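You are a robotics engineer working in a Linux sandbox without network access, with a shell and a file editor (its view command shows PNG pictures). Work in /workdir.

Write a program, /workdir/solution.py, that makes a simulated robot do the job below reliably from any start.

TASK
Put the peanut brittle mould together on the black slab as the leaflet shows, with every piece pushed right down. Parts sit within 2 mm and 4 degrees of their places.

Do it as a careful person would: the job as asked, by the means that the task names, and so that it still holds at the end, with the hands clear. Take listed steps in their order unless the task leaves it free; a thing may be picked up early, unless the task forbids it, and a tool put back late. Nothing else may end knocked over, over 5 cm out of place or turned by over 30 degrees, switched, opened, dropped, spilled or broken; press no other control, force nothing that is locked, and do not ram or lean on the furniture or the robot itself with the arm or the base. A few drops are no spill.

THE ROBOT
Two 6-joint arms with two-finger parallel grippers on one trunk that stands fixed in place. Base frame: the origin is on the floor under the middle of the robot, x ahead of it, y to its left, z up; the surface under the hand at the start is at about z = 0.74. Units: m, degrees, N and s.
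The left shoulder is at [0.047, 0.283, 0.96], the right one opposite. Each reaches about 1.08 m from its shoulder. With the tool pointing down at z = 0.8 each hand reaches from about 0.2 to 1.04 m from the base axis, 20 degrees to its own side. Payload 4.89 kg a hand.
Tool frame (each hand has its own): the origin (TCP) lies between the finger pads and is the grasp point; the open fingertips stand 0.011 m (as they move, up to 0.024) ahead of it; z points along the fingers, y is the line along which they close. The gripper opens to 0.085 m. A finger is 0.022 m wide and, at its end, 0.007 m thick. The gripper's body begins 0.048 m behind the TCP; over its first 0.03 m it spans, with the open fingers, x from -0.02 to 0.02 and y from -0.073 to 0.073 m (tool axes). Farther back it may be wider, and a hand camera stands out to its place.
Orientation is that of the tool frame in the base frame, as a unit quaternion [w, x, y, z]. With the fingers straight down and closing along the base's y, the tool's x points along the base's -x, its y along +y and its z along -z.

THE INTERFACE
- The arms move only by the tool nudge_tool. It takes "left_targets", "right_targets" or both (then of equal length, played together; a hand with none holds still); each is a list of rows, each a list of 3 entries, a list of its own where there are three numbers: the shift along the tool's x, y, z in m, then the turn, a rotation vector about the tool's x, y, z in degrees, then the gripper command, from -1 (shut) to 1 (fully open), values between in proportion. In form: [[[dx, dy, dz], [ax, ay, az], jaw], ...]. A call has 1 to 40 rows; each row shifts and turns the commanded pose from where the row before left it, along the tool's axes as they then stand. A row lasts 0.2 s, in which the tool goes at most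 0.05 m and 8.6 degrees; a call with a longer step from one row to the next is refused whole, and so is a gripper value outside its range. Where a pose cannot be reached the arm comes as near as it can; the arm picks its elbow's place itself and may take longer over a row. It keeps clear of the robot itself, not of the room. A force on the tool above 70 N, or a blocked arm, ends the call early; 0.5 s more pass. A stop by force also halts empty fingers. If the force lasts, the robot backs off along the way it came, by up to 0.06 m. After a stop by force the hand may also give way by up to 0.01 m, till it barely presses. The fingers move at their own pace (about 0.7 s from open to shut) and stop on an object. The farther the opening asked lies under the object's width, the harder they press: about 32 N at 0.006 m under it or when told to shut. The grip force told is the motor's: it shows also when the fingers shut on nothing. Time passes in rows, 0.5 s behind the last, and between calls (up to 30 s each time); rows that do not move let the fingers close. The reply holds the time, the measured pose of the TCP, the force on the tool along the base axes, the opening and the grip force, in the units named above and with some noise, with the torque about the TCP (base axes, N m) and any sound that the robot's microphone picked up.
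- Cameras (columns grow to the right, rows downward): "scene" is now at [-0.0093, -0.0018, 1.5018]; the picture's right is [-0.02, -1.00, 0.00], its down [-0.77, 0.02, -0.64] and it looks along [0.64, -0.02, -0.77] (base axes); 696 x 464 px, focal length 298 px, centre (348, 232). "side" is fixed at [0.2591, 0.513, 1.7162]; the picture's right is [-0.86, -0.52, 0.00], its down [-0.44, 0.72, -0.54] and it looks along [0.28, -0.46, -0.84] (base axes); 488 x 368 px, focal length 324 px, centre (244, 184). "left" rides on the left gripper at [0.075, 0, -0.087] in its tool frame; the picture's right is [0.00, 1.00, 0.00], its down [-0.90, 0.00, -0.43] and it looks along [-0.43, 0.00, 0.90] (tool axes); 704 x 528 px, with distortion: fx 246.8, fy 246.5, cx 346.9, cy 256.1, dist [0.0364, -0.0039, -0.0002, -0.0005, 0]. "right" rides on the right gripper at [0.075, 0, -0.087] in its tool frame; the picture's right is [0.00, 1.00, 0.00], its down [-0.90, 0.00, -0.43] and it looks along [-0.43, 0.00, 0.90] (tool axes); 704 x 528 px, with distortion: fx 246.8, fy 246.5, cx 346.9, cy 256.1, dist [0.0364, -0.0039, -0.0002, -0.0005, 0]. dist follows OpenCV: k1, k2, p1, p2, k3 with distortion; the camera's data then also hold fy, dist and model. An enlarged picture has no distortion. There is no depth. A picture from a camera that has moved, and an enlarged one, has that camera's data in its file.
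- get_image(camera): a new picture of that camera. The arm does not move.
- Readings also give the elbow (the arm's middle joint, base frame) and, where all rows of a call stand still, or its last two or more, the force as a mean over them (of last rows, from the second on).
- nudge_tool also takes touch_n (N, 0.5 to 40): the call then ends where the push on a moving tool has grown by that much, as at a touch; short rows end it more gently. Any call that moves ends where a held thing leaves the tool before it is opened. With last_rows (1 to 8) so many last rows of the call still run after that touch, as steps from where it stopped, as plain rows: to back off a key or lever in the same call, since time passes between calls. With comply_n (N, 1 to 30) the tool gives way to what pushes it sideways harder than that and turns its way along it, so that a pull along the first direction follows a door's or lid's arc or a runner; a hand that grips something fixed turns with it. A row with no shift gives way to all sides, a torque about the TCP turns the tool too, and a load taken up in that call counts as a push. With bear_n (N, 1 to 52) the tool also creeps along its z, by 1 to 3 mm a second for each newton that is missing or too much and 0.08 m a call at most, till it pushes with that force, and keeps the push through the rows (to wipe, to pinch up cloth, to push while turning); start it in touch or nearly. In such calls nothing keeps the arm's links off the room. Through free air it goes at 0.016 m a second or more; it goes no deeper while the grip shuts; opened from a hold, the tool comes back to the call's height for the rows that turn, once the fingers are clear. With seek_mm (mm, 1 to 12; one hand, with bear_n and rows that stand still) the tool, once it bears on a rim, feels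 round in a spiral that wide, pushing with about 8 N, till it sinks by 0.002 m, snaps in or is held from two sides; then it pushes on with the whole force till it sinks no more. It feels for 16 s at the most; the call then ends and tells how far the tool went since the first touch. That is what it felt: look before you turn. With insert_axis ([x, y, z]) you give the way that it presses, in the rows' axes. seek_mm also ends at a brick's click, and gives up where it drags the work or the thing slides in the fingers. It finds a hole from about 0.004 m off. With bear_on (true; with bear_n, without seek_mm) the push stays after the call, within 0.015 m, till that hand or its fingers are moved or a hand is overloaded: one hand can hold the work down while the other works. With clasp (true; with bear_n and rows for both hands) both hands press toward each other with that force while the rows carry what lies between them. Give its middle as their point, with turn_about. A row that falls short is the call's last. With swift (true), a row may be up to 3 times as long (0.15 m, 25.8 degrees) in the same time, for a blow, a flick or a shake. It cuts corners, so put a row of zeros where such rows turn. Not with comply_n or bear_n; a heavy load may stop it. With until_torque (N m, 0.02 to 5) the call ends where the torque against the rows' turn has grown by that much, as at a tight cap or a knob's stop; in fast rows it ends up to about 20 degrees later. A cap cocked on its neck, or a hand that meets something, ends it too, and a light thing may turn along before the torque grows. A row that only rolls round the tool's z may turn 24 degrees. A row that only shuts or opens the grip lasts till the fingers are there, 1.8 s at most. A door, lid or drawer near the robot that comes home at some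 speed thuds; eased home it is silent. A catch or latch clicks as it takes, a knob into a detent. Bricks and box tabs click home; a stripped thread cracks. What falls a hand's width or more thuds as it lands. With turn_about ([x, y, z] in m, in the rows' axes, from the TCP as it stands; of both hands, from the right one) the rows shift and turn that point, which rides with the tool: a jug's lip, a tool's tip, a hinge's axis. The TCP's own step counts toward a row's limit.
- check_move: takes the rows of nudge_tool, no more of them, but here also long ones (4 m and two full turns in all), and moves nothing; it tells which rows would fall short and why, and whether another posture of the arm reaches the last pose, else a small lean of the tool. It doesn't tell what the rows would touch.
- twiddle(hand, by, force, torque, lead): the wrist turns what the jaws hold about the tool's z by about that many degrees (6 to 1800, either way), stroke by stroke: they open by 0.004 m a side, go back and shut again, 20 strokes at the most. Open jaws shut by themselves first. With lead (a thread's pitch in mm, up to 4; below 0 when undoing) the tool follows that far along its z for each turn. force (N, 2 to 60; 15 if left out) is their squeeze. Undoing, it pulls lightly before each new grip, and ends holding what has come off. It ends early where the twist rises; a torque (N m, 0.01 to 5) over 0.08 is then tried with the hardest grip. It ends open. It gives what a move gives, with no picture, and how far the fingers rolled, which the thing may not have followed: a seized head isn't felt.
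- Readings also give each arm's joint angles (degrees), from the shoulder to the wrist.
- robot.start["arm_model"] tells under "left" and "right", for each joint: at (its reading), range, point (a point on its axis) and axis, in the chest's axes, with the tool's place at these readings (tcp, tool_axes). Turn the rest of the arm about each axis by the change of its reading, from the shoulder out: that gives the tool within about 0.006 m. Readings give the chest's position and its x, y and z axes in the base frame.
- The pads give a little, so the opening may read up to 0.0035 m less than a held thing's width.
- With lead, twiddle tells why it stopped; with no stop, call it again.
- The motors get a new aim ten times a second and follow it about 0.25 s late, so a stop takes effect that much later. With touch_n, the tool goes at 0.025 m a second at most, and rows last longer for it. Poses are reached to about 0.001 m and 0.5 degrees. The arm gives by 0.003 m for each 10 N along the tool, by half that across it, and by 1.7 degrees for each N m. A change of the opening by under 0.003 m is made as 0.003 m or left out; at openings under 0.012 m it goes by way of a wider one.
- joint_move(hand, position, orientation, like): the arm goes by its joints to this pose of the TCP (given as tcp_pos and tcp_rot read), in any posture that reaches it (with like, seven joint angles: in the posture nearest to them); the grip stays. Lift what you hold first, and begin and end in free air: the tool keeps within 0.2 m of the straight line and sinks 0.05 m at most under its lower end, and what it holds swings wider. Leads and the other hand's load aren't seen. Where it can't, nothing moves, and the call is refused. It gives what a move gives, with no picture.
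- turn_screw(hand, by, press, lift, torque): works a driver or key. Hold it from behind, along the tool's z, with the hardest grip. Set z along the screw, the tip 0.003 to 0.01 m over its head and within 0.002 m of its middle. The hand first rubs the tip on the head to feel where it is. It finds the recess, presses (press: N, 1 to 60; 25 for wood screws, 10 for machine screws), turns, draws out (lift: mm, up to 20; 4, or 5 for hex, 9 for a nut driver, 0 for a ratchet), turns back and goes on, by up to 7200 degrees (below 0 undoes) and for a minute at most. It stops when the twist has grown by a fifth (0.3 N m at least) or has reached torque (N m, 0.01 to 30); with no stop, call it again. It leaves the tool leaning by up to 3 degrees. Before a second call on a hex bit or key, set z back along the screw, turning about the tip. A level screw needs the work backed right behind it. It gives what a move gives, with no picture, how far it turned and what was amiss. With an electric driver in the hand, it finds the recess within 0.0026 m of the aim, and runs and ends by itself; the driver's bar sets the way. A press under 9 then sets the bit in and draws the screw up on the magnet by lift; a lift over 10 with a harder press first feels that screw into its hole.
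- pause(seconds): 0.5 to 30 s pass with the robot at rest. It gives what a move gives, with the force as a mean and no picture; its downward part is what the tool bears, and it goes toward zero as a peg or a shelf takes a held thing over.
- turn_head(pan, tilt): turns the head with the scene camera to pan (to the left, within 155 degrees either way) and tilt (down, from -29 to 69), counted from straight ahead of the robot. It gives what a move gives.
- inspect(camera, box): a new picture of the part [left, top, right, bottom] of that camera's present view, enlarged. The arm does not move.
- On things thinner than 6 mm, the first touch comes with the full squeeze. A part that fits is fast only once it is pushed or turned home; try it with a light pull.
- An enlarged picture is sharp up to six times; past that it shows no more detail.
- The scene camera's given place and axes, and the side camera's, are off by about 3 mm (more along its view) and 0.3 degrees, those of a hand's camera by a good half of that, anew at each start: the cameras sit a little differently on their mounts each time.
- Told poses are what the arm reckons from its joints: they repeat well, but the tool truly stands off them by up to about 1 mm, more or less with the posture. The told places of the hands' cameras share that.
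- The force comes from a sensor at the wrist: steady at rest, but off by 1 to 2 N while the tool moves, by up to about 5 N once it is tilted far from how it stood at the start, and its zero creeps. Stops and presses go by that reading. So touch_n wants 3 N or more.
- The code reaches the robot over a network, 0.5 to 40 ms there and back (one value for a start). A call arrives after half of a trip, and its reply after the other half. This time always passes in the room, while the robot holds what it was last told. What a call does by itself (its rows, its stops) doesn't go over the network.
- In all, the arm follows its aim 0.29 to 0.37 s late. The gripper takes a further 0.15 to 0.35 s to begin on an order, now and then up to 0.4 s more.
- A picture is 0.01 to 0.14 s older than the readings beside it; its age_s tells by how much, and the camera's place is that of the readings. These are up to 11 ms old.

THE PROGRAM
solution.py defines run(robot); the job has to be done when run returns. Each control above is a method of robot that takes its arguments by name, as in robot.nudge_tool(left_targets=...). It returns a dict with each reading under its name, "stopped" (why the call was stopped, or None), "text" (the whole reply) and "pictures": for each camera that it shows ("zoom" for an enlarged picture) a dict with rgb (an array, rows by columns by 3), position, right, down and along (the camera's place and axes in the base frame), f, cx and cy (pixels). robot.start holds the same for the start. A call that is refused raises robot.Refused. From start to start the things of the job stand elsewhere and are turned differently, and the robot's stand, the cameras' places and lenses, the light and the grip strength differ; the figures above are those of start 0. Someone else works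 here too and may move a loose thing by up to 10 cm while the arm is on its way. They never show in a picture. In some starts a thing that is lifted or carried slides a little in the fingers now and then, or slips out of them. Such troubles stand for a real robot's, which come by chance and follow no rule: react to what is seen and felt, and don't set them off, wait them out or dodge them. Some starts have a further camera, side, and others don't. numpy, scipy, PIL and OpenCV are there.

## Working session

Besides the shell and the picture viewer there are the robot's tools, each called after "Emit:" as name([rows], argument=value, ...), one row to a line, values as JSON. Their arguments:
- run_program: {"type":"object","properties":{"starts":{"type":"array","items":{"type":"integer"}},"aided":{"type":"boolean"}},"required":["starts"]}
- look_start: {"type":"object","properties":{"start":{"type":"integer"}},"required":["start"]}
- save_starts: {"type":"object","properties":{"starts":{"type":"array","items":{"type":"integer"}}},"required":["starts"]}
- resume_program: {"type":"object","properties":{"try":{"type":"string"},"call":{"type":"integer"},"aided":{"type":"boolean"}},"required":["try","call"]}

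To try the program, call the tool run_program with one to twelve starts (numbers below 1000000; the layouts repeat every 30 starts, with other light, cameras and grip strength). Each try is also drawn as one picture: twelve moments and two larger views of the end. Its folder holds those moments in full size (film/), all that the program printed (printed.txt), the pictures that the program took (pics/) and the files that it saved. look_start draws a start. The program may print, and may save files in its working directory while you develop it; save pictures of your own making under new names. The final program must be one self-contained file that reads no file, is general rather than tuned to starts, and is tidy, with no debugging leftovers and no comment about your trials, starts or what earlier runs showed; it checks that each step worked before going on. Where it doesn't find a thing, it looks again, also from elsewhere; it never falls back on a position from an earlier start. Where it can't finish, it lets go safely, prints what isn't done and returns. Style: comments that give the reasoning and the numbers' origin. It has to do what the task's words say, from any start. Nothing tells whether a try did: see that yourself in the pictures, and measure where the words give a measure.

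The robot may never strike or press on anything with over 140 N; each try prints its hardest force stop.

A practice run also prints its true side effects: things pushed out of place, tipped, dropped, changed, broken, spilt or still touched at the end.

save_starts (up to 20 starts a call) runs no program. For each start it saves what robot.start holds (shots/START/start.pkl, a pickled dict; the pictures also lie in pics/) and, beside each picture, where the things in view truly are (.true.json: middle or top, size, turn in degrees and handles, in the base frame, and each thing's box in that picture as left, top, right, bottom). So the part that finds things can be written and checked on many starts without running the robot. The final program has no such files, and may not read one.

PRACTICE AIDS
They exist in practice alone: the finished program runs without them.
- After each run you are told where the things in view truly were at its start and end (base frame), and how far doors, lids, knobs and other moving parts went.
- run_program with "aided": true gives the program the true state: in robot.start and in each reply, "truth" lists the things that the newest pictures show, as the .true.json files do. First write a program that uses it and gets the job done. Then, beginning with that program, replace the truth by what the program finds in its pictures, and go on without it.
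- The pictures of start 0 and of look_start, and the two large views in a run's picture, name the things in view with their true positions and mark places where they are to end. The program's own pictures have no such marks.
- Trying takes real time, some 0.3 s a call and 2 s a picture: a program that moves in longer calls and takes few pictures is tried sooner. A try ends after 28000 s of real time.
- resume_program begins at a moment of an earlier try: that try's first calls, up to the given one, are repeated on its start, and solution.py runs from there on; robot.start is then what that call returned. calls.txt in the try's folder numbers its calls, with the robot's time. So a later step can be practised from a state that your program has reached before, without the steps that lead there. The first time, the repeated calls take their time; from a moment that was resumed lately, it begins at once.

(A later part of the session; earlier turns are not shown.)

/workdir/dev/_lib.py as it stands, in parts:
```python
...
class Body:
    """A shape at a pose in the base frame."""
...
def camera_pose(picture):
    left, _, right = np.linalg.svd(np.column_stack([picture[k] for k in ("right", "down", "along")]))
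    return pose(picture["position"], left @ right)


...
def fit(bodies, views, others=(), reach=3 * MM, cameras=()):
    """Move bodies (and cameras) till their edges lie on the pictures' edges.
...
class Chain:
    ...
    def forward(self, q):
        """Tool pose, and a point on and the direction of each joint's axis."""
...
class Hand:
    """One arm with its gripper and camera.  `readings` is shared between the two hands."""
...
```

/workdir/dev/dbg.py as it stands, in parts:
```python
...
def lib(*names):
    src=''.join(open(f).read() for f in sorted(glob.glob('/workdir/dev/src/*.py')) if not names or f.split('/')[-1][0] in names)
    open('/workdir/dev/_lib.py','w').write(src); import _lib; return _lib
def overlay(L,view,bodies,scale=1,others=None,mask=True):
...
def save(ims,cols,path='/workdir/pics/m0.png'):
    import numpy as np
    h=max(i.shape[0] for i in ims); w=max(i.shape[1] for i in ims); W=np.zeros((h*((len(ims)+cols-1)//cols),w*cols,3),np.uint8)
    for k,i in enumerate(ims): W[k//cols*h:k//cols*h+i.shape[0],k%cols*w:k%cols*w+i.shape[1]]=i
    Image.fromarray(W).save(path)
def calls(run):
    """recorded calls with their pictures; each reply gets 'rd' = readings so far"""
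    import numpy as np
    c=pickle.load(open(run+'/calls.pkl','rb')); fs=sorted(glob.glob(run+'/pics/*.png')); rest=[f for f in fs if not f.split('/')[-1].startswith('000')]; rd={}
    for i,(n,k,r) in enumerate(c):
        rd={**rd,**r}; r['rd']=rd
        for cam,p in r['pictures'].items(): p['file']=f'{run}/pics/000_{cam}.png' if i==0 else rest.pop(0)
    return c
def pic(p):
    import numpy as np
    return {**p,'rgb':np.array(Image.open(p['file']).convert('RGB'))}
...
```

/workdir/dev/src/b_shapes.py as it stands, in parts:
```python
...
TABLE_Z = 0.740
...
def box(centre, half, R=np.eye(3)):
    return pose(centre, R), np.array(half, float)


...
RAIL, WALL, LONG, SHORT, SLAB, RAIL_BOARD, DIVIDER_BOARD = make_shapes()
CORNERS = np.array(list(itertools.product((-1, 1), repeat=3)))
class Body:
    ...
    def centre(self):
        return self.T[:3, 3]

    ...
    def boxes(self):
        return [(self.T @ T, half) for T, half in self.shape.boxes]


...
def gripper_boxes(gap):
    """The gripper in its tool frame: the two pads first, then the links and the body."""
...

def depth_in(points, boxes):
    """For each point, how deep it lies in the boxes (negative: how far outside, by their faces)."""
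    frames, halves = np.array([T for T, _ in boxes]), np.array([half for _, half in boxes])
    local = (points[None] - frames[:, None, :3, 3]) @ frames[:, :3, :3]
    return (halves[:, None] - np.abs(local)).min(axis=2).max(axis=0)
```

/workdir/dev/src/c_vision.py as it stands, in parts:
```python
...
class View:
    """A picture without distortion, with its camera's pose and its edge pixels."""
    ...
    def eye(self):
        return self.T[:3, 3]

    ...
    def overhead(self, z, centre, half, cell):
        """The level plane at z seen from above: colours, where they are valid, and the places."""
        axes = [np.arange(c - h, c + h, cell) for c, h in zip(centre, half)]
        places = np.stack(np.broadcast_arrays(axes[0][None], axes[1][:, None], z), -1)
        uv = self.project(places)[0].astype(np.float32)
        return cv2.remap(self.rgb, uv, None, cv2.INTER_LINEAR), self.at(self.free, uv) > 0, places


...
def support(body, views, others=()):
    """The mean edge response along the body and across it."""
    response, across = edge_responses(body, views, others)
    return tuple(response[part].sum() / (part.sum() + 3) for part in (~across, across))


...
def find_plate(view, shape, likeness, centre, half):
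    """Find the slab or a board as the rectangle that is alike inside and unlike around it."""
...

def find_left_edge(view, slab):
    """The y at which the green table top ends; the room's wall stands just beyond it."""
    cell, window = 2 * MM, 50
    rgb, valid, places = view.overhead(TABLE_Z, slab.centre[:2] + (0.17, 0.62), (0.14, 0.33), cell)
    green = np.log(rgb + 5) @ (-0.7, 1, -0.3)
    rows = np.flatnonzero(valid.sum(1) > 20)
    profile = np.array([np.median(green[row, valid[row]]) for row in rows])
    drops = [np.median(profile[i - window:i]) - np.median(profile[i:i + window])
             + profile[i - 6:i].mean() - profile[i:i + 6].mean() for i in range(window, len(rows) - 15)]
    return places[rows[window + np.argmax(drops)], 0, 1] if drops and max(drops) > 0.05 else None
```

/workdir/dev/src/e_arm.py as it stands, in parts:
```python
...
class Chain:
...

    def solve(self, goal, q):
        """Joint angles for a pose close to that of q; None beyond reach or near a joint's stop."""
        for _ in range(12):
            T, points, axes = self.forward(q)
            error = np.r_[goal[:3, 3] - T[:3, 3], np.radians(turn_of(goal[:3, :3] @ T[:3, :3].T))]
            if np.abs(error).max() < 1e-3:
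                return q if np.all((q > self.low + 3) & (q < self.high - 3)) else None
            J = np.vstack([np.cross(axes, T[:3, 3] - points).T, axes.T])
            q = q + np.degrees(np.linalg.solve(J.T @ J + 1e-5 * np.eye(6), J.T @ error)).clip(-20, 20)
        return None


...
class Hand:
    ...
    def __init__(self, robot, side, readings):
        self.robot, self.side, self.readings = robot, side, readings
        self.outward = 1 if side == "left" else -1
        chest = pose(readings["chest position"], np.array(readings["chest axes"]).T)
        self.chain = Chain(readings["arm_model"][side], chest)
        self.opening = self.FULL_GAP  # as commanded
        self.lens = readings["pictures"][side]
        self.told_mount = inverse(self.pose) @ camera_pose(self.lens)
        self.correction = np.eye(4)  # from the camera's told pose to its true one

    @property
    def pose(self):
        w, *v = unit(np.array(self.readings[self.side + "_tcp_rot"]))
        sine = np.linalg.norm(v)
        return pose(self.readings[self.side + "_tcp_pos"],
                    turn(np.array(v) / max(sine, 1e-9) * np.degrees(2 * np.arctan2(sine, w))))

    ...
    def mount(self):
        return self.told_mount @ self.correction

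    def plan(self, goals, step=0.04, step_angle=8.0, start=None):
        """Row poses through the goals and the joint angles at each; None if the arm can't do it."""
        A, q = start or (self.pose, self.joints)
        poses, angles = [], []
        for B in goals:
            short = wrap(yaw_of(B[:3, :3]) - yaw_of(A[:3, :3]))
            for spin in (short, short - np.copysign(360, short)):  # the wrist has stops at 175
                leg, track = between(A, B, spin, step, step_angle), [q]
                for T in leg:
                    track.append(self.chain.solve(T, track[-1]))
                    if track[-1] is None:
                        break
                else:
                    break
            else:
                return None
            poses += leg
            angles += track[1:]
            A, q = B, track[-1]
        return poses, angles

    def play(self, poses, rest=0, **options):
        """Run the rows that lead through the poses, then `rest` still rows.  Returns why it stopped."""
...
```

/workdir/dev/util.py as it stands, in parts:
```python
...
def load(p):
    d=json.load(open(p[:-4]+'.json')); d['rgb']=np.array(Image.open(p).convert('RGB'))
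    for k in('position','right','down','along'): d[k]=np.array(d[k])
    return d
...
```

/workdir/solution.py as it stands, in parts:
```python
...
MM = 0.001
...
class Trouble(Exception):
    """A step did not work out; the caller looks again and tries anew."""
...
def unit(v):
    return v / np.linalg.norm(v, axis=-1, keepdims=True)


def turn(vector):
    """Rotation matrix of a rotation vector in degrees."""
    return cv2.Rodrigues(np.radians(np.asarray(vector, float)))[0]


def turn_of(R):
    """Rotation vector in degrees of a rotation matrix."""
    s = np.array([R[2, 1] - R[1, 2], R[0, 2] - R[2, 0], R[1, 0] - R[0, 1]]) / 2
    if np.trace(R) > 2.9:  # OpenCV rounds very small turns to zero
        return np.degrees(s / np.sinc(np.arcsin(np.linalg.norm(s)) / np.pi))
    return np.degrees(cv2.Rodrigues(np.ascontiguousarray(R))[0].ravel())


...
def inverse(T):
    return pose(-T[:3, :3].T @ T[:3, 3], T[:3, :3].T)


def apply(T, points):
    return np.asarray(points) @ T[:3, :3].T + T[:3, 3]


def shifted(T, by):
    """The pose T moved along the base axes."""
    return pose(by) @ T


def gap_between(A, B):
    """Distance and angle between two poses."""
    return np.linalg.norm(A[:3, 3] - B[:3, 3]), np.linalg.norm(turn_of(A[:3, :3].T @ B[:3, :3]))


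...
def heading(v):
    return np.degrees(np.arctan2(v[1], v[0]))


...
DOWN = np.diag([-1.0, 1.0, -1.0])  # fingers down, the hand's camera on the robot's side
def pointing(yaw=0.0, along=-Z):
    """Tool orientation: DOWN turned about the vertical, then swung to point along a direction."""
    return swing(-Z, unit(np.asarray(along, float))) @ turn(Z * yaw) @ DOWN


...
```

View /workdir/pics/m0.png

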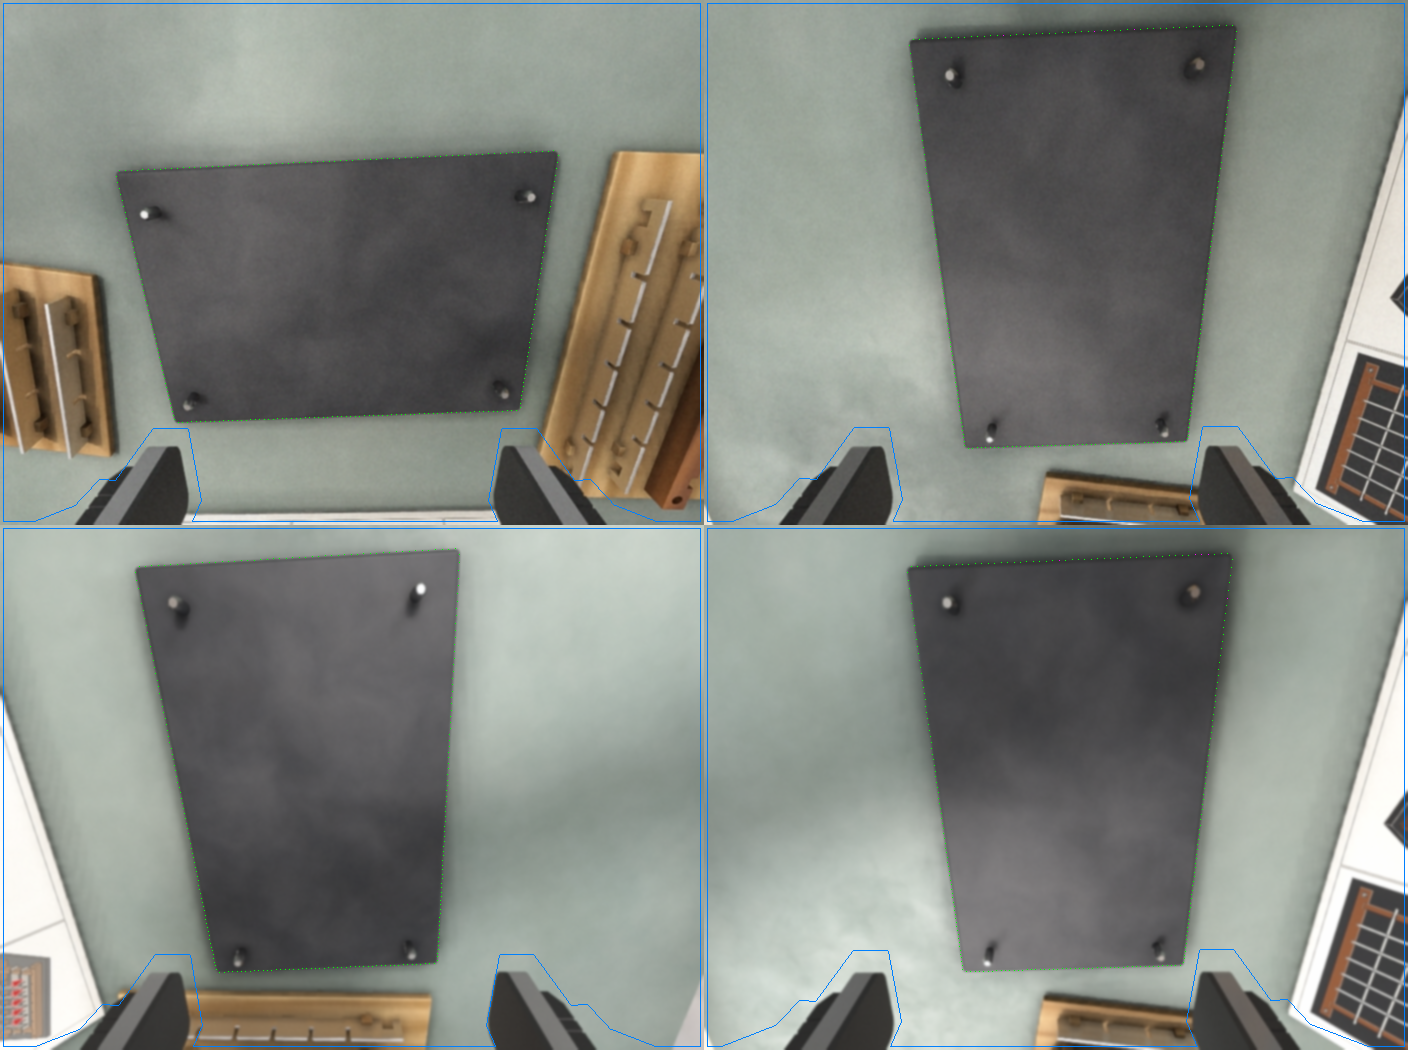

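```bash
cd /workdir
cd dev && python3 - <<'EOF'
from dbg import *; L=lib(); from _lib import *
st=pickle.load(open('/workdir/shots/0/start.pkl','rb'))
for side in ('left','right'):
    h=Hand(None,side,dict(st)); T,p,a=h.chain.forward(h.joints); print(side,h.joints,T[:3,3].round(3)); print(np.c_[p,a].round(3)); print(h.chain.low,h.chain.high)
print(st['arm_model']['left'].keys(), [k for k in st])
import glob,json
for s in range(20):
    tr=json.load(open(f'/workdir/shots/{s}/pics/000_scene.true.json'))['things']; sl=np.array(tr[0]['centre'])
    print(s,[(t['name'][:6],((np.array(t['centre'])-sl)[:2]*1000).round().astype(int).tolist(),t['yaw']) for t in tr if t['name'] in('leaflet','rail board','divider board')], [t['size'] for t in tr if t['name']=='leaflet'])
EOF
```

```text
left [ 5.3 13.  84.3 97.3 90.   5.3] [0.63  0.233 1.082]
[[ 0.06   0.42   0.96   0.     0.    -1.   ]
 [ 0.047  0.283  0.96   0.092  0.996  0.   ]
 [ 0.155  0.404  1.374  0.092  0.996  0.   ]
 [ 0.542  0.368  1.324 -0.092 -0.996  0.   ]
 [ 0.53   0.242  1.324  0.996 -0.092  0.   ]
 [ 0.63   0.233  1.224  0.    -0.     1.   ]]
[-170.  -95.    2.  -66. -170. -175.] [170. 112. 164. 273. 170. 175.]
right [-10.7  17.   81.2  98.2  90.  -10.7] [ 0.687 -0.402  1.068]
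[[ 0.06  -0.42   0.96   0.     0.     1.   ]
 [ 0.086 -0.284  0.96   0.186  0.983  0.   ]
 [ 0.183 -0.436  1.366  0.186  0.983  0.   ]
 [ 0.565 -0.508  1.31  -0.186 -0.983 -0.   ]
 [ 0.588 -0.383  1.31  -0.983  0.186  0.   ]
 [ 0.687 -0.402  1.21  -0.     0.    -1.   ]]
[-170.  -95.    2.  -66. -170. -175.] [170. 112. 164. 273. 170. 175.]
dict_keys(['at', 'range', 'point', 'axis', 'slides', 'tcp', 'tool_axes']) ['stopped', 'text', 'time_s', 'left_tcp_pos', 'left_tcp_rot', 'left_wrist_force', 'left_torque', 'left_finger_gap', 'left_grasp_force', 'left_joint angles', 'left_elbow', 'right_tcp_pos', 'right_tcp_rot', 'right_wrist_force', 'right_torque', 'right_finger_gap', 'right_grasp_force', 'right_joint angles', 'right_elbow', 'chest position', 'chest axes', 'head pan, tilt', 'pictures', 'arm_model']
0 [('divide', [44, -341], -98.0), ('rail b', [47, 286], -91.0), ('leafle', [315, 2], -89.0)] [[0.42, 0.193, 0.265]]
1 [('rail b', [43, 281], -91.0), ('divide', [25, -323], -95.0), ('leafle', [308, -15], -90.0)] [[0.42, 0.193, 0.265]]
2 [('divide', [24, -316], -88.0), ('rail b', [24, 293], -85.0)] []
3 [('rail b', [1, 284], -88.0), ('divide', [-19, -325], -90.0)] []
4 [('rail b', [1, 323], -89.0), ('divide', [-21, -310], -89.0), ('leafle', [275, -7], -90.0)] [[0.42, 0.193, 0.265]]
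5 [('rail b', [12, 293], -95.0), ('divide', [-3, -328], -89.0), ('leafle', [281, -8], -90.0)] [[0.42, 0.193, 0.265]]
6 [('divide', [-29, -323], -90.0), ('rail b', [-15, 307], -86.0), ('leafle', [257, 19], -91.0)] [[0.42, 0.193, 0.265]]
7 [('rail b', [26, 287], -90.0), ('divide', [-8, -314], -89.0), ('leafle', [281, -3], -90.0)] [[0.42, 0.193, 0.265]]
8 [('rail b', [54, 293], -90.0), ('divide', [56, -327], -90.0), ('leafle', [323, 6], -91.0)] [[0.42, 0.193, 0.265]]
9 [('divide', [-16, -327], -83.0), ('rail b', [-8, 303], -94.0), ('leafle', [268, -13], -91.0)] [[0.42, 0.193, 0.265]]
10 [('rail b', [1, 293], -84.0), ('divide', [-24, -320], -90.0), ('leafle', [273, -13], -90.0)] [[0.42, 0.193, 0.265]]
11 [('divide', [-28, -344], -90.0), ('rail b', [-5, 279], -87.0), ('leafle', [269, -52], -90.0)] [[0.42, 0.193, 0.265]]
12 [('rail b', [9, 288], -95.0), ('divide', [-14, -327], -90.0), ('leafle', [281, -2], -90.0)] [[0.42, 0.193, 0.265]]
13 [('divide', [15, -316], -90.0), ('leafle', [279, 38], -90.0), ('rail b', [8, 296], -92.0)] [[0.42, 0.193, 0.265]]
14 [('divide', [30, -327], -90.0), ('rail b', [47, 305], -83.0)] []
15 [('divide', [4, -314], -90.0), ('rail b', [26, 298], -100.0), ('leafle', [297, -1], -90.0)] [[0.42, 0.193, 0.265]]
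16 [('divide', [0, -323], -84.0), ('rail b', [15, 286], -90.0)] []
17 [('divide', [22, -323], -89.0), ('rail b', [43, 293], -93.0), ('leafle', [318, -46], -89.0)] [[0.42, 0.193, 0.265]]
18 [('rail b', [22, 317], -79.0), ('leafle', [295, 5], -90.0), ('divide', [0, -320], -90.0)] [[0.42, 0.193, 0.265]]
19 [('divide', [24, -331], -90.0), ('rail b', [35, 289], -90.0)] []
```

```bash
cd /workdir/dev && python3 - <<'EOF'
s=open('src/b_shapes.py').read()
i=s.index('def depth_in')
s=s[:i]+'''def placed(T, boxes):
    return [(T @ frame, half) for frame, half in boxes]


def clearance(these, those, enough=0.03):
    """The least gap between two sets of boxes, by separating axes; `enough` where it is wider."""
    (A, a), (B, b) = ([np.array(column) for column in zip(*boxes)] for boxes in (these, those))
    between = B[None, :, :3, 3] - A[:, None, :3, 3]
    outside = (np.abs(np.einsum("ijk,jkl->ijl", between, B[:, :3, :3])) - b).max(-1)
    i, j = np.nonzero(outside - np.linalg.norm(a, axis=1)[:, None] < enough)
    if not len(i):
        return enough
    U, V = A[i, :3, :3].transpose(0, 2, 1), B[j, :3, :3].transpose(0, 2, 1)
    axes = np.concatenate([U, V, unit(np.cross(U[:, :, None], V[:, None]).reshape(-1, 9, 3) + 1e-9)], axis=1)
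    span = sum((np.abs(axes @ W.transpose(0, 2, 1)) * half[:, None]).sum(-1) for W, half in ((U, a[i]), (V, b[j])))
    return min(enough, (np.abs((axes * between[i, j, None]).sum(-1)) - span).max(1).min())


'''
s=s.replace("return [(self.T @ T, half) for T, half in self.shape.boxes]","return placed(self.T, self.shape.boxes)")
open('src/b_shapes.py','w').write(s)

s=open('src/c_vision.py').read()
i=s.index('def find_left_edge')
s=s[:i]+'''def free_table(view, start, axis, length, half_width):
    """The x or y at which the green table top ends, going from `start` along that base axis."""
    cell, window = 2 * MM, 40
    way = np.eye(2)[axis]
    rgb, valid, places = view.overhead(TABLE_Z, start[:2] + way * length / 2,
                                       way * length / 2 + way[::-1] * half_width, cell)
    green, valid, places = (np.moveaxis(a, 1 - axis, 0) for a in (np.log(rgb + 5) @ (-0.7, 1, -0.3), valid, places))
    rows = np.flatnonzero(valid.sum(1) > 10)
    profile = np.array([np.median(green[row, valid[row]]) for row in rows])
    # The long windows pass over a piece that lies across the way, the short ones place the step.
    drops = [np.median(profile[max(i - window, 0):i]) - np.median(profile[i:i + window])
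             + profile[i - 5:i].mean() - profile[i:i + 5].mean() for i in range(8, len(rows) - 15)]
    return places[rows[8 + np.argmax(drops)], 0, axis] if drops and max(drops) > 0.05 else None


'''
open('src/c_vision.py','w').write(s)

s=open('src/e_arm.py').read()
s=s.replace('''        self.correction = np.eye(4)  # from the camera's told pose to its true one
''','''        self.correction = np.eye(4)  # from the camera's told pose to its true one
        self.y_limit = np.inf         # for the joints' middles, where a wall stands beside the arm
        self.held, self.grip = None, None  # the piece in the fingers and its pose in the tool frame
''')
s=s.replace('''    def solve(self, goal, q):
        """Joint angles for a pose close to that of q; None beyond reach or near a joint's stop."""
        for _ in range(12):
            T, points, axes = self.forward(q)
            error = np.r_[goal[:3, 3] - T[:3, 3], np.radians(turn_of(goal[:3, :3] @ T[:3, :3].T))]
            if np.abs(error).max() < 1e-3:
                return q if np.all((q > self.low + 3) & (q < self.high - 3)) else None
''','''    def solve(self, goal, q, y_limit):
        """Joint angles for a pose close to that of q; None beyond reach, a joint's stop or y_limit."""
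        for _ in range(12):
            T, points, axes = self.forward(q)
            error = np.r_[goal[:3, 3] - T[:3, 3], np.radians(turn_of(goal[:3, :3] @ T[:3, :3].T))]
            if np.abs(error).max() < 1e-3:
                inside = np.all((q > self.low + 3) & (q < self.high - 3))
                return q if inside and points[2:, 1].max() < y_limit else None
''')
s=s.replace("track.append(self.chain.solve(T, track[-1]))","track.append(self.chain.solve(T, track[-1], self.y_limit))")
s+='''
    def aimed(self, eye, target, yaw=0.0):
        """The tool pose that puts the camera at `eye`, with the target well clear of the fingers."""
        R = pointing(yaw, target - eye) @ turn(Y * 9)
        return pose(eye - R @ self.mount[:3, 3], R)

    def look(self, points=None):
        """An enlarged picture that takes in the points, or the camera's whole view."""
        size = np.array(self.lens["rgb"].shape[1::-1])
        corners = np.array([(0, 0), size])
        if points is not None:
            local = apply(inverse(self.pose @ self.mount), points)
            corners = local[:, :2] / local[:, 2:].clip(0.01) * self.lens["f"] + (self.lens["cx"], self.lens["cy"])
        low = corners.min(0).clip(0, size - 100)
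        high = corners.max(0).clip(low + 100, size)
        reply = self.robot.inspect(camera=self.side, box=[int(v) for v in (*low, *high)])
        return View(reply["pictures"]["zoom"], self.correction, placed(self.pose, gripper_boxes(self.gap)))
'''
open('src/e_arm.py','w').write(s)
EOF
cat > src/f_job.py <<'EOF'


# ------------------------------------------------------------------------------------- the work

CAMERA_BOX = box((0.06, 0, -0.11), (0.035, 0.025, 0.025))
HIGH = TABLE_Z + 0.33  # a TCP at this height passes over the leaflet, which is 0.265 tall


def patch(centre, half):
    """The corners of a level rectangle, to frame a picture."""
    return centre + CORNERS[::2] * (*half, 0)


class Job:
    def __init__(self, robot):
        self.robot, self.readings = robot, dict(robot.start)
        self.left, self.right = self.hands = [Hand(robot, side, self.readings) for side in ("left", "right")]
        self.room = [box((0.6, 0, TABLE_Z - 0.1), (2, 2, 0.1))]
        self.slab, self.boards, self.loose, self.seated = None, [], [], {}

    def other(self, hand):
        return self.right if hand is self.left else self.left

    def bodies(self, but=None):
        return [body for body in (self.slab, *self.boards, *self.loose, *self.seated.values())
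                if body is not None and body is not but]

    def obstacles(self, but=None):
        return self.room + [part for body in self.bodies(but) for part in body.boxes()]

    # ------------------------------------------------------------------------------ moving about

    def route(self, hand, goal, start=None):
        """The first of some ever higher and wider ways to the goal that touches nothing."""
        A = start[0] if start else hand.pose
        moving = gripper_boxes(hand.opening) + [CAMERA_BOX]
        if hand.held:
            moving += placed(hand.grip, hand.held.shape.boxes)
        fixed = self.obstacles()
        room = min(0.01, *(clearance(placed(T, moving), fixed) - MM for T in (A, goal)))
        ways = [[goal]]
        for z in (TABLE_Z + 0.12, TABLE_Z + 0.2, HIGH):
            up, over = (shifted(T, Z * max(z - T[2, 3], 0)) for T in (A, goal))
            ways += [[up, over, goal], [up, shifted(up, -0.1 * X), shifted(over, -0.1 * X), over, goal]]
        for goals in ways:
            way = hand.plan(goals, start=start)
            if way and all(clearance(placed(T, moving), fixed) > room for T in way[0]):
                return way
        return None

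    def travel(self, hand, *goals, rest=0):
        """Go to the first of these poses that can be reached."""
        for goal in goals:
            way = self.route(hand, goal)
            if way:
                stopped = hand.play(way[0], rest)
                if stopped or gap_between(hand.pose, goal)[0] > 0.01:
                    raise Trouble(f"the {hand.side} arm did not get there: {stopped}")
                return
        raise Trouble(f"no way for the {hand.side} arm to {goals[0][:3, 3].round(2)}")

    def park(self, hand):
        y = self.slab.centre[1] + (0.36 if hand is self.left else -0.5)
        if np.linalg.norm(hand.pose[:2, 3] - (0.42, y)) > 0.05:
            self.travel(hand, *(pose((0.42, y - hand.outward * less, HIGH), DOWN) for less in (0, 0.04)))

    def view(self, hand, eye, target, half, yaw=0.0):
        """Look at a patch of the table from `eye`, or from nearer the arm's home if need be."""
        home = unit(np.array([0.5, 0.2 * hand.outward, HIGH + 0.1]) - eye)
        self.travel(hand, *(hand.aimed(eye + home * by, target, yaw) for by in np.arange(0, 0.25, 0.03)), rest=2)
        return hand.look(patch(target, half))

    def views_round(self, hand, target, half, height):
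        """Three views from a triangle: any straight edge lies well across two of its sides."""
        return [self.view(hand, target + height * (turn(Z * angle) @ (0.24, 0, 1) - 0.1 * X), target, half)
                for angle in (180, -60 * hand.outward, 60 * hand.outward)]

    # ------------------------------------------------------------------------ getting its bearings

    def find_slab(self):
        """Roughly, with the head's camera; with the head turned if the first picture won't do."""
        picture = self.readings["pictures"]["scene"]
        for pan in (0, 20, -20, None):
            grippers = [(T, half + 0.008) for hand in self.hands for T, half in placed(hand.pose, gripper_boxes(hand.gap))]
            self.slab = find_plate(View(picture, hidden_by=grippers), SLAB, blackness, (0.65, 0), (0.35, 0.5))
            if self.slab or pan is None:
                return
            self.robot.turn_head(pan=pan, tilt=50)
            picture = self.robot.get_image(camera="scene")["pictures"]["scene"]

    def find_room(self):
        """The slab from close by, the leaflet behind it and the wall to the left of the table."""
        hand = self.left
        self.travel(hand, pose((*self.slab.centre[:2] + (-0.03, 0.06), HIGH), DOWN), rest=2)
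        view = hand.look()
        self.slab = find_plate(view, SLAB, blackness, self.slab.centre[:2], (0.3, 0.3)) or self.slab
        fit([(self.slab, (10, 10, 0.01, 0.001, 0.001, 3))], [view], reach=15 * MM)
        x, y, _ = self.slab.centre
        front = free_table(view, self.slab.centre + 0.125 * X, 0, 0.2, 0.1) or x + 0.15
        self.room.append(box((front + 0.1, y, TABLE_Z), (0.105, 0.27, 0.27)))
        self.travel(hand, pose((x - 0.08, y + 0.28, HIGH), DOWN), rest=2)
        views = [view, hand.look()]
        edge = free_table(views[1], self.slab.centre + (-0.1, 0.47, 0), 1, 0.4, 0.15) or y + 0.55
        self.room.append(box((0.6, edge + 0.11, 1), (2, 0.1, 1)))
        hand.y_limit = edge - 0.045  # the wrist's housings are that thick
        log('room', round(front - x, 3), round(edge - y, 3))
        return views[1]

    def calibrate(self):
        """Measure the slab and each camera's mounting: turning the hand tells the two apart."""
        views = {}
        for hand in (self.left, self.right):
            self.park(self.other(hand))
            views[hand] = []
            for yaw in (-90, 0, 90):
                R = pointing(yaw * hand.outward)
                self.travel(hand, pose(self.slab.centre + (-0.02, 0, 0.25) + (0.03 if yaw else 0) * R[:, 0], R), rest=2)
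                views[hand].append(hand.look(patch(self.slab.centre, (0.13, 0.17))))
        corrections = fit([(self.slab, (3, 3, 0.3, 0.001, 0.001, 1))], sum(views.values(), []), reach=7 * MM,
                          cameras=[(group, (2, 2, 2.5, 0.2, 0.2, 0.2)) for group in views.values()])
        for hand, correction in zip(views, corrections):
            hand.correction = hand.correction @ correction
        log('slab', show(self.slab), support(self.slab, sum(views.values(), [])))
EOF
cat > x_survey.py <<'EOF'


def run(robot):
    job=Job(robot); job.find_slab(); job.park(job.right); v=job.find_room(); keep('wide_left',[v],job)
    job.calibrate()
    for hand in (job.right,job.left):
        job.park(job.other(hand))
        c=job.slab.centre+(0.02,0.38*hand.outward,0)
        vs=job.views_round(hand,c,(0.22,0.25),0.42); keep('survey_'+hand.side,vs,job)
        if hand is job.right: keep('wide_right',[hand.look()],job)
EOF
cat > hook.py <<'EOF'


# ---- development hook: records every reply, logs to a file
import pickle as _pk, time as _tm, builtins as _bi, traceback as _tb
_run=run
def log(*a):
    with open('log.txt','a') as f: _bi.print('[%d]'%NCALL,*a,file=f)
def show(b):
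    R=b.T[:3,:3]
    return '%-13s %s yaw %7.2f pitch %5.2f roll %6.2f'%(b.shape.name,(b.centre*1000).round(1),heading(R[:,0]),np.degrees(np.arcsin(R[2,0])),np.degrees(np.arctan2(R[2,1],R[2,2])))
_K=[]
def state(job):
    d=lambda b:(b.shape.name,b.T.copy())
    return dict(slab=d(job.slab),boards=[d(b) for b in job.boards],loose=[d(b) for b in job.loose],seated={k:d(b) for k,b in job.seated.items()},room=job.room,
        hands={h.side:dict(correction=h.correction,y_limit=h.y_limit,opening=h.opening,held=h.held and d(h.held),grip=h.grip,pose=h.pose) for h in job.hands})
def keep(tag,views,job):
    _K.append(dict(tag=tag,call=NCALL,views=[(v._n,v.T.copy(),v._hid) for v in views],state=state(job)))
_vi=View.__init__
def _vinit(s,picture,correction=np.eye(4),hidden_by=()):
    _vi(s,picture,correction,hidden_by); s._n=NCALL; s._hid=list(hidden_by)
View.__init__=_vinit
class _Rec:
    def __init__(s,r): s._r=r; s.start=r.start; s.Refused=r.Refused; s.calls=[('start',{},s._strip(r.start))]; s.t=0
    def _strip(s,d):
        d=dict(d); d['pictures']={k:{a:b for a,b in v.items() if a!='rgb'} for k,v in d.get('pictures',{}).items()}; return d
    def __getattr__(s,n):
        def f(**k):
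            r=getattr(s._r,n)(**k); s.calls.append((n,k,s._strip(r))); s.t=r.get('time_s',s.t)
            global NCALL; NCALL=len(s.calls)-1
            if r.get('stopped') and 'as much as was asked' not in r['stopped']: log('      STOP t',s.t,r['stopped'][:110])
            return r
        return f
NCALL=0
def run(robot):
    rec=_Rec(robot); t=_tm.time(); c=_tm.process_time()
    try: _run(rec)
    except Exception: log(_tb.format_exc()); raise
    finally:
        _pk.dump(rec.calls,open('calls.pkl','wb')); _pk.dump(_K,open('keep.pkl','wb')); log('real',round(_tm.time()-t),'cpu',round(_tm.process_time()-c),'sim',rec.t)
EOF
cat > build.py <<'EOF'
"""build.py [extra.py]: development build; build.py final: strips the log/keep lines and the hook"""
import glob,sys,re
src=''.join(open(f).read() for f in sorted(glob.glob('/workdir/dev/src/*.py')))
if sys.argv[1:]==['final']:
    src=''.join(l for l in src.splitlines(True) if not re.match(r'\s*(log|keep)\(',l))
else:
    src+=''.join(open('/workdir/dev/'+f).read() for f in sys.argv[1:])+open('/workdir/dev/hook.py').read()
compile(src,'solution.py','exec'); open('/workdir/solution.py','w').write(src); print(len(src.splitlines()),'lines')
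EOF
python3 build.py x_survey.py
```

```text
823 lines
```

Emit:
run_program(starts=[1,4,11,12])

```text
start 1: the program ran to its end; ended at 56 s after 32 calls; force stops 0; side effects: none; picture: runs/008_start1/film.png
truly, at the start (base frame, m): stone slab middle [0.562, 0.095, 0.759], turned -94.0 degrees; grooved rail middle [0.607, 0.446, 0.764], turned -1.0 degrees; grooved rail middle [0.606, 0.394, 0.764], turned 179.0 degrees; long divider middle [0.605, 0.346, 0.764], turned -1.0 degrees; long divider middle [0.604, 0.302, 0.764], turned -1.0 degrees; end wall middle [0.572, -0.429, 0.745], turned -134.0 degrees; end wall middle [0.64, -0.393, 0.762], turned 84.0 degrees; short divider middle [0.597, -0.108, 0.764], turned -5.0 degrees; short divider middle [0.594, -0.147, 0.764], turned -5.0 degrees; short divider middle [0.591, -0.186, 0.764], turned -5.0 degrees; short divider middle [0.587, -0.225, 0.764], turned -5.0 degrees; short divider middle [0.584, -0.264, 0.764], turned -5.0 degrees; rail board middle [0.605, 0.376, 0.75], turned -91.0 degrees; divider board middle [0.587, -0.228, 0.75], turned -95.0 degrees; leaflet middle [0.87, 0.08, 0.873], turned -90.0 degrees
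truly, at the end (base frame, m): stone slab middle [0.562, 0.095, 0.759], turned -94.0 degrees; grooved rail middle [0.607, 0.446, 0.764], turned -1.0 degrees; grooved rail middle [0.606, 0.394, 0.764], turned 179.0 degrees; long divider middle [0.605, 0.346, 0.764], turned -1.0 degrees; long divider middle [0.604, 0.302, 0.764], turned -1.0 degrees; end wall middle [0.572, -0.429, 0.745], turned -134.0 degrees; end wall middle [0.64, -0.393, 0.762], turned 84.0 degrees; short divider middle [0.597, -0.108, 0.764], turned -5.0 degrees; short divider middle [0.594, -0.147, 0.764], turned -5.0 degrees; short divider middle [0.591, -0.186, 0.764], turned -5.0 degrees; short divider middle [0.587, -0.225, 0.764], turned -5.0 degrees; short divider middle [0.584, -0.264, 0.764], turned -5.0 degrees; rail board middle [0.605, 0.376, 0.75], turned -91.0 degrees; napkin middle [0.356, -0.629, 0.755], its own corners [[0.382, -0.604, 0.74], [0.426, -0.664, 0.759], [0.368, -0.76, 0.741], [0.245, -0.539, 0.741]], 38% lying open; divider board middle [0.587, -0.228, 0.75], turned -95.0 degrees

start 4: the program ran to its end; ended at 56 s after 32 calls; force stops 0; side effects: none; picture: runs/008_start4/film.png
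truly, at the start (base frame, m): stone slab middle [0.596, -0.035, 0.759], turned -91.0 degrees; grooved rail middle [0.629, 0.438, 0.751], turned 13.0 degrees; grooved rail middle [0.597, 0.306, 0.764], turned -179.0 degrees; long divider middle [0.598, 0.258, 0.764], turned 1.0 degrees; long divider middle [0.598, 0.214, 0.764], turned 1.0 degrees; end wall middle [0.496, -0.425, 0.764], turned 4.0 degrees; end wall middle [0.551, -0.551, 0.754], turned -32.0 degrees; short divider middle [0.575, -0.226, 0.764], turned 1.0 degrees; short divider middle [0.575, -0.264, 0.764], turned 1.0 degrees; short divider middle [0.575, -0.303, 0.764], turned 1.0 degrees; short divider middle [0.575, -0.342, 0.764], turned 1.0 degrees; short divider middle [0.575, -0.381, 0.764], turned 1.0 degrees; rail board middle [0.597, 0.288, 0.75], turned -89.0 degrees; divider board middle [0.575, -0.345, 0.75], turned -89.0 degrees; leaflet middle [0.871, -0.042, 0.873], turned -90.0 degrees
truly, at the end (base frame, m): stone slab middle [0.596, -0.035, 0.759], turned -91.0 degrees; grooved rail middle [0.629, 0.438, 0.751], turned 13.0 degrees; grooved rail middle [0.597, 0.306, 0.764], turned -179.0 degrees; long divider middle [0.598, 0.258, 0.764], turned 1.0 degrees; long divider middle [0.598, 0.214, 0.764], turned 1.0 degrees; end wall middle [0.496, -0.425, 0.764], turned 4.0 degrees; end wall middle [0.551, -0.551, 0.754], turned -32.0 degrees; short divider middle [0.575, -0.226, 0.764], turned 1.0 degrees; short divider middle [0.575, -0.264, 0.764], turned 1.0 degrees; short divider middle [0.575, -0.303, 0.764], turned 1.0 degrees; short divider middle [0.575, -0.342, 0.764], turned 1.0 degrees; short divider middle [0.575, -0.381, 0.764], turned 1.0 degrees; rail board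 middle [0.597, 0.288, 0.75], turned -89.0 degrees; napkin middle [0.357, -0.729, 0.755], its own corners [[0.382, -0.704, 0.74], [0.426, -0.764, 0.759], [0.369, -0.86, 0.741], [0.245, -0.639, 0.741]], 38% lying open; divider board middle [0.575, -0.345, 0.75], turned -89.0 degrees

start 11: the program ran to its end; ended at 58 s after 32 calls; force stops 0; side effects: none; picture: runs/008_start11/film.png
truly, at the start (base frame, m): stone slab middle [0.653, 0.099, 0.759], turned -90.0 degrees; grooved rail middle [0.653, 0.504, 0.76], turned -161.0 degrees; grooved rail middle [0.647, 0.396, 0.764], turned -177.0 degrees; long divider middle [0.649, 0.348, 0.764], turned 3.0 degrees; long divider middle [0.651, 0.304, 0.764], turned 3.0 degrees; end wall middle [0.747, -0.246, 0.754], turned 97.0 degrees; end wall middle [0.54, -0.417, 0.745], turned 16.0 degrees; short divider middle [0.625, -0.125, 0.764], turned 0.0 degrees; short divider middle [0.625, -0.164, 0.764], turned 0.0 degrees; short divider middle [0.625, -0.203, 0.764], turned 0.0 degrees; short divider middle [0.625, -0.242, 0.764], turned 0.0 degrees; short divider middle [0.625, -0.281, 0.764], turned 0.0 degrees; divider board middle [0.625, -0.245, 0.75], turned -90.0 degrees; rail board middle [0.648, 0.378, 0.75], turned -87.0 degrees; leaflet middle [0.922, 0.047, 0.873], turned -90.0 degrees
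truly, at the end (base frame, m): stone slab middle [0.653, 0.099, 0.759], turned -90.0 degrees; grooved rail middle [0.653, 0.504, 0.76], turned -161.0 degrees; grooved rail middle [0.647, 0.396, 0.764], turned -177.0 degrees; long divider middle [0.649, 0.348, 0.764], turned 3.0 degrees; long divider middle [0.651, 0.304, 0.764], turned 3.0 degrees; end wall middle [0.747, -0.246, 0.754], turned 97.0 degrees; end wall middle [0.54, -0.417, 0.745], turned 16.0 degrees; short divider middle [0.625, -0.125, 0.764], turned 0.0 degrees; short divider middle [0.625, -0.164, 0.764], turned 0.0 degrees; short divider middle [0.625, -0.203, 0.764], turned 0.0 degrees; short divider middle [0.625, -0.242, 0.764], turned 0.0 degrees; short divider middle [0.625, -0.281, 0.764], turned 0.0 degrees; rail board middle [0.648, 0.378, 0.75], turned -87.0 degrees; napkin middle [0.406, -0.629, 0.755], its own corners [[0.432, -0.604, 0.74], [0.476, -0.664, 0.759], [0.418, -0.76, 0.741], [0.295, -0.539, 0.741]], 38% lying open; divider board middle [0.625, -0.245, 0.75], turned -90.0 degrees

start 12: the program ran to its end; ended at 57 s after 32 calls; force stops 0; side effects: none; picture: runs/008_start12/film.png
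truly, at the start (base frame, m): stone slab middle [0.639, 0.132, 0.759], turned -85.0 degrees; grooved rail middle [0.651, 0.584, 0.76], turned 45.0 degrees; grooved rail middle [0.649, 0.438, 0.764], turned 175.0 degrees; long divider middle [0.645, 0.39, 0.764], turned -5.0 degrees; long divider middle [0.642, 0.346, 0.764], turned -5.0 degrees; end wall middle [0.529, -0.266, 0.754], turned 90.0 degrees; end wall middle [0.62, -0.382, 0.76], turned -77.0 degrees; short divider middle [0.625, -0.075, 0.764], turned 0.0 degrees; short divider middle [0.625, -0.114, 0.764], turned 0.0 degrees; short divider middle [0.625, -0.153, 0.764], turned 0.0 degrees; short divider middle [0.625, -0.192, 0.764], turned 0.0 degrees; short divider middle [0.625, -0.231, 0.764], turned 0.0 degrees; rail board middle [0.648, 0.42, 0.75], turned -95.0 degrees; divider board middle [0.625, -0.195, 0.75], turned -90.0 degrees; leaflet middle [0.92, 0.13, 0.873], turned -90.0 degrees
truly, at the end (base frame, m): stone slab middle [0.639, 0.132, 0.759], turned -85.0 degrees; grooved rail middle [0.651, 0.584, 0.76], turned 45.0 degrees; grooved rail middle [0.649, 0.438, 0.764], turned 175.0 degrees; long divider middle [0.645, 0.39, 0.764], turned -5.0 degrees; long divider middle [0.642, 0.346, 0.764], turned -5.0 degrees; end wall middle [0.529, -0.266, 0.754], turned 90.0 degrees; end wall middle [0.62, -0.382, 0.76], turned -77.0 degrees; short divider middle [0.625, -0.075, 0.764], turned 0.0 degrees; short divider middle [0.625, -0.114, 0.764], turned 0.0 degrees; short divider middle [0.625, -0.153, 0.764], turned 0.0 degrees; short divider middle [0.625, -0.192, 0.764], turned 0.0 degrees; short divider middle [0.625, -0.231, 0.764], turned 0.0 degrees; rail board middle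 [0.648, 0.42, 0.75], turned -95.0 degrees; napkin middle [0.407, -0.579, 0.755], its own corners [[0.432, -0.554, 0.74], [0.476, -0.614, 0.759], [0.419, -0.71, 0.741], [0.295, -0.489, 0.741]], 38% lying open; divider board middle [0.625, -0.195, 0.75], turned -90.0 degrees
```

```bash
cd /workdir && cat runs/008_start*/log.txt; ls runs/008_start1; cat >> dev/dbg.py <<'EOF'
def kept(L,run):
    """[(tag, views, state)] as the program had them"""
    c=calls(run); out=[]
    for k in pickle.load(open(run+'/keep.pkl','rb')):
        def make(k=k):
            vs=[]
            for n,T,hid in k['views']:
                p=pic(next(iter(c[n][2]['pictures'].values())))
                vs.append(L.View(p,L.inverse(L.camera_pose(p))@T,hid))
            return vs
        out.append((k['tag'],make,k['state'],k['call']))
    return out
def body(L,d): return L.Body({s.name:s for s in (L.RAIL,L.WALL,L.LONG,L.SHORT,L.SLAB,L.RAIL_BOARD,L.DIVIDER_BOARD)}[d[0]],d[1].copy())
def truth(s):
    out={}
    for f in sorted(glob.glob(f'/workdir/shots/{s%30}/pics/*.true.json')):
        for t in json.load(open(f))['things']: out[(t['name'],tuple(t['centre']))]=t
    return list(out.values())
EOF
cd dev; python3 - <<'EOF'
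from dbg import *; L=lib(); from _lib import *
ims=[]
for tag,mk,st,n in kept(L,'/workdir/runs/008_start1'):
    if tag.startswith('survey'): ims+=[overlay(L,v,[body(L,st['slab'])]) for v in mk()]
save([cv2.resize(i,None,fx=.75,fy=.75,interpolation=cv2.INTER_AREA) for i in ims],3)
EOF
```

```text
[5] room 0.213 0.582
[18] slab slab          [562.7  95.5 749. ] yaw  -93.77 pitch -0.00 roll   0.00 (np.float64(0.9032458661080542), np.float64(0.7549600990525245))
[32] real 48 cpu 1 sim 56.1
[5] room 0.177 0.58
[18] slab slab          [652.5  99.  749. ] yaw  -90.17 pitch  0.00 roll  -0.00 (np.float64(0.9034662132255612), np.float64(0.7812797822918685))
[32] real 49 cpu 2 sim 58.0
[5] room 0.187 0.598
[18] slab slab          [638.7 132.2 749. ] yaw  -85.58 pitch -0.00 roll  -0.00 (np.float64(0.6727883089384258), np.float64(0.6567539272063072))
[32] real 49 cpu 2 sim 57.0
[5] room 0.181 0.612
[18] slab slab          [597.3 -34.7 749. ] yaw  -91.15 pitch  0.00 roll   0.00 (np.float64(0.8772521272248149), np.float64(0.6975461790297172))
[32] real 47 cpu 1 sim 56.0
calls.pkl
calls.txt
film
film.png
keep.pkl
log.txt
pics
printed.txt
solution.py
```

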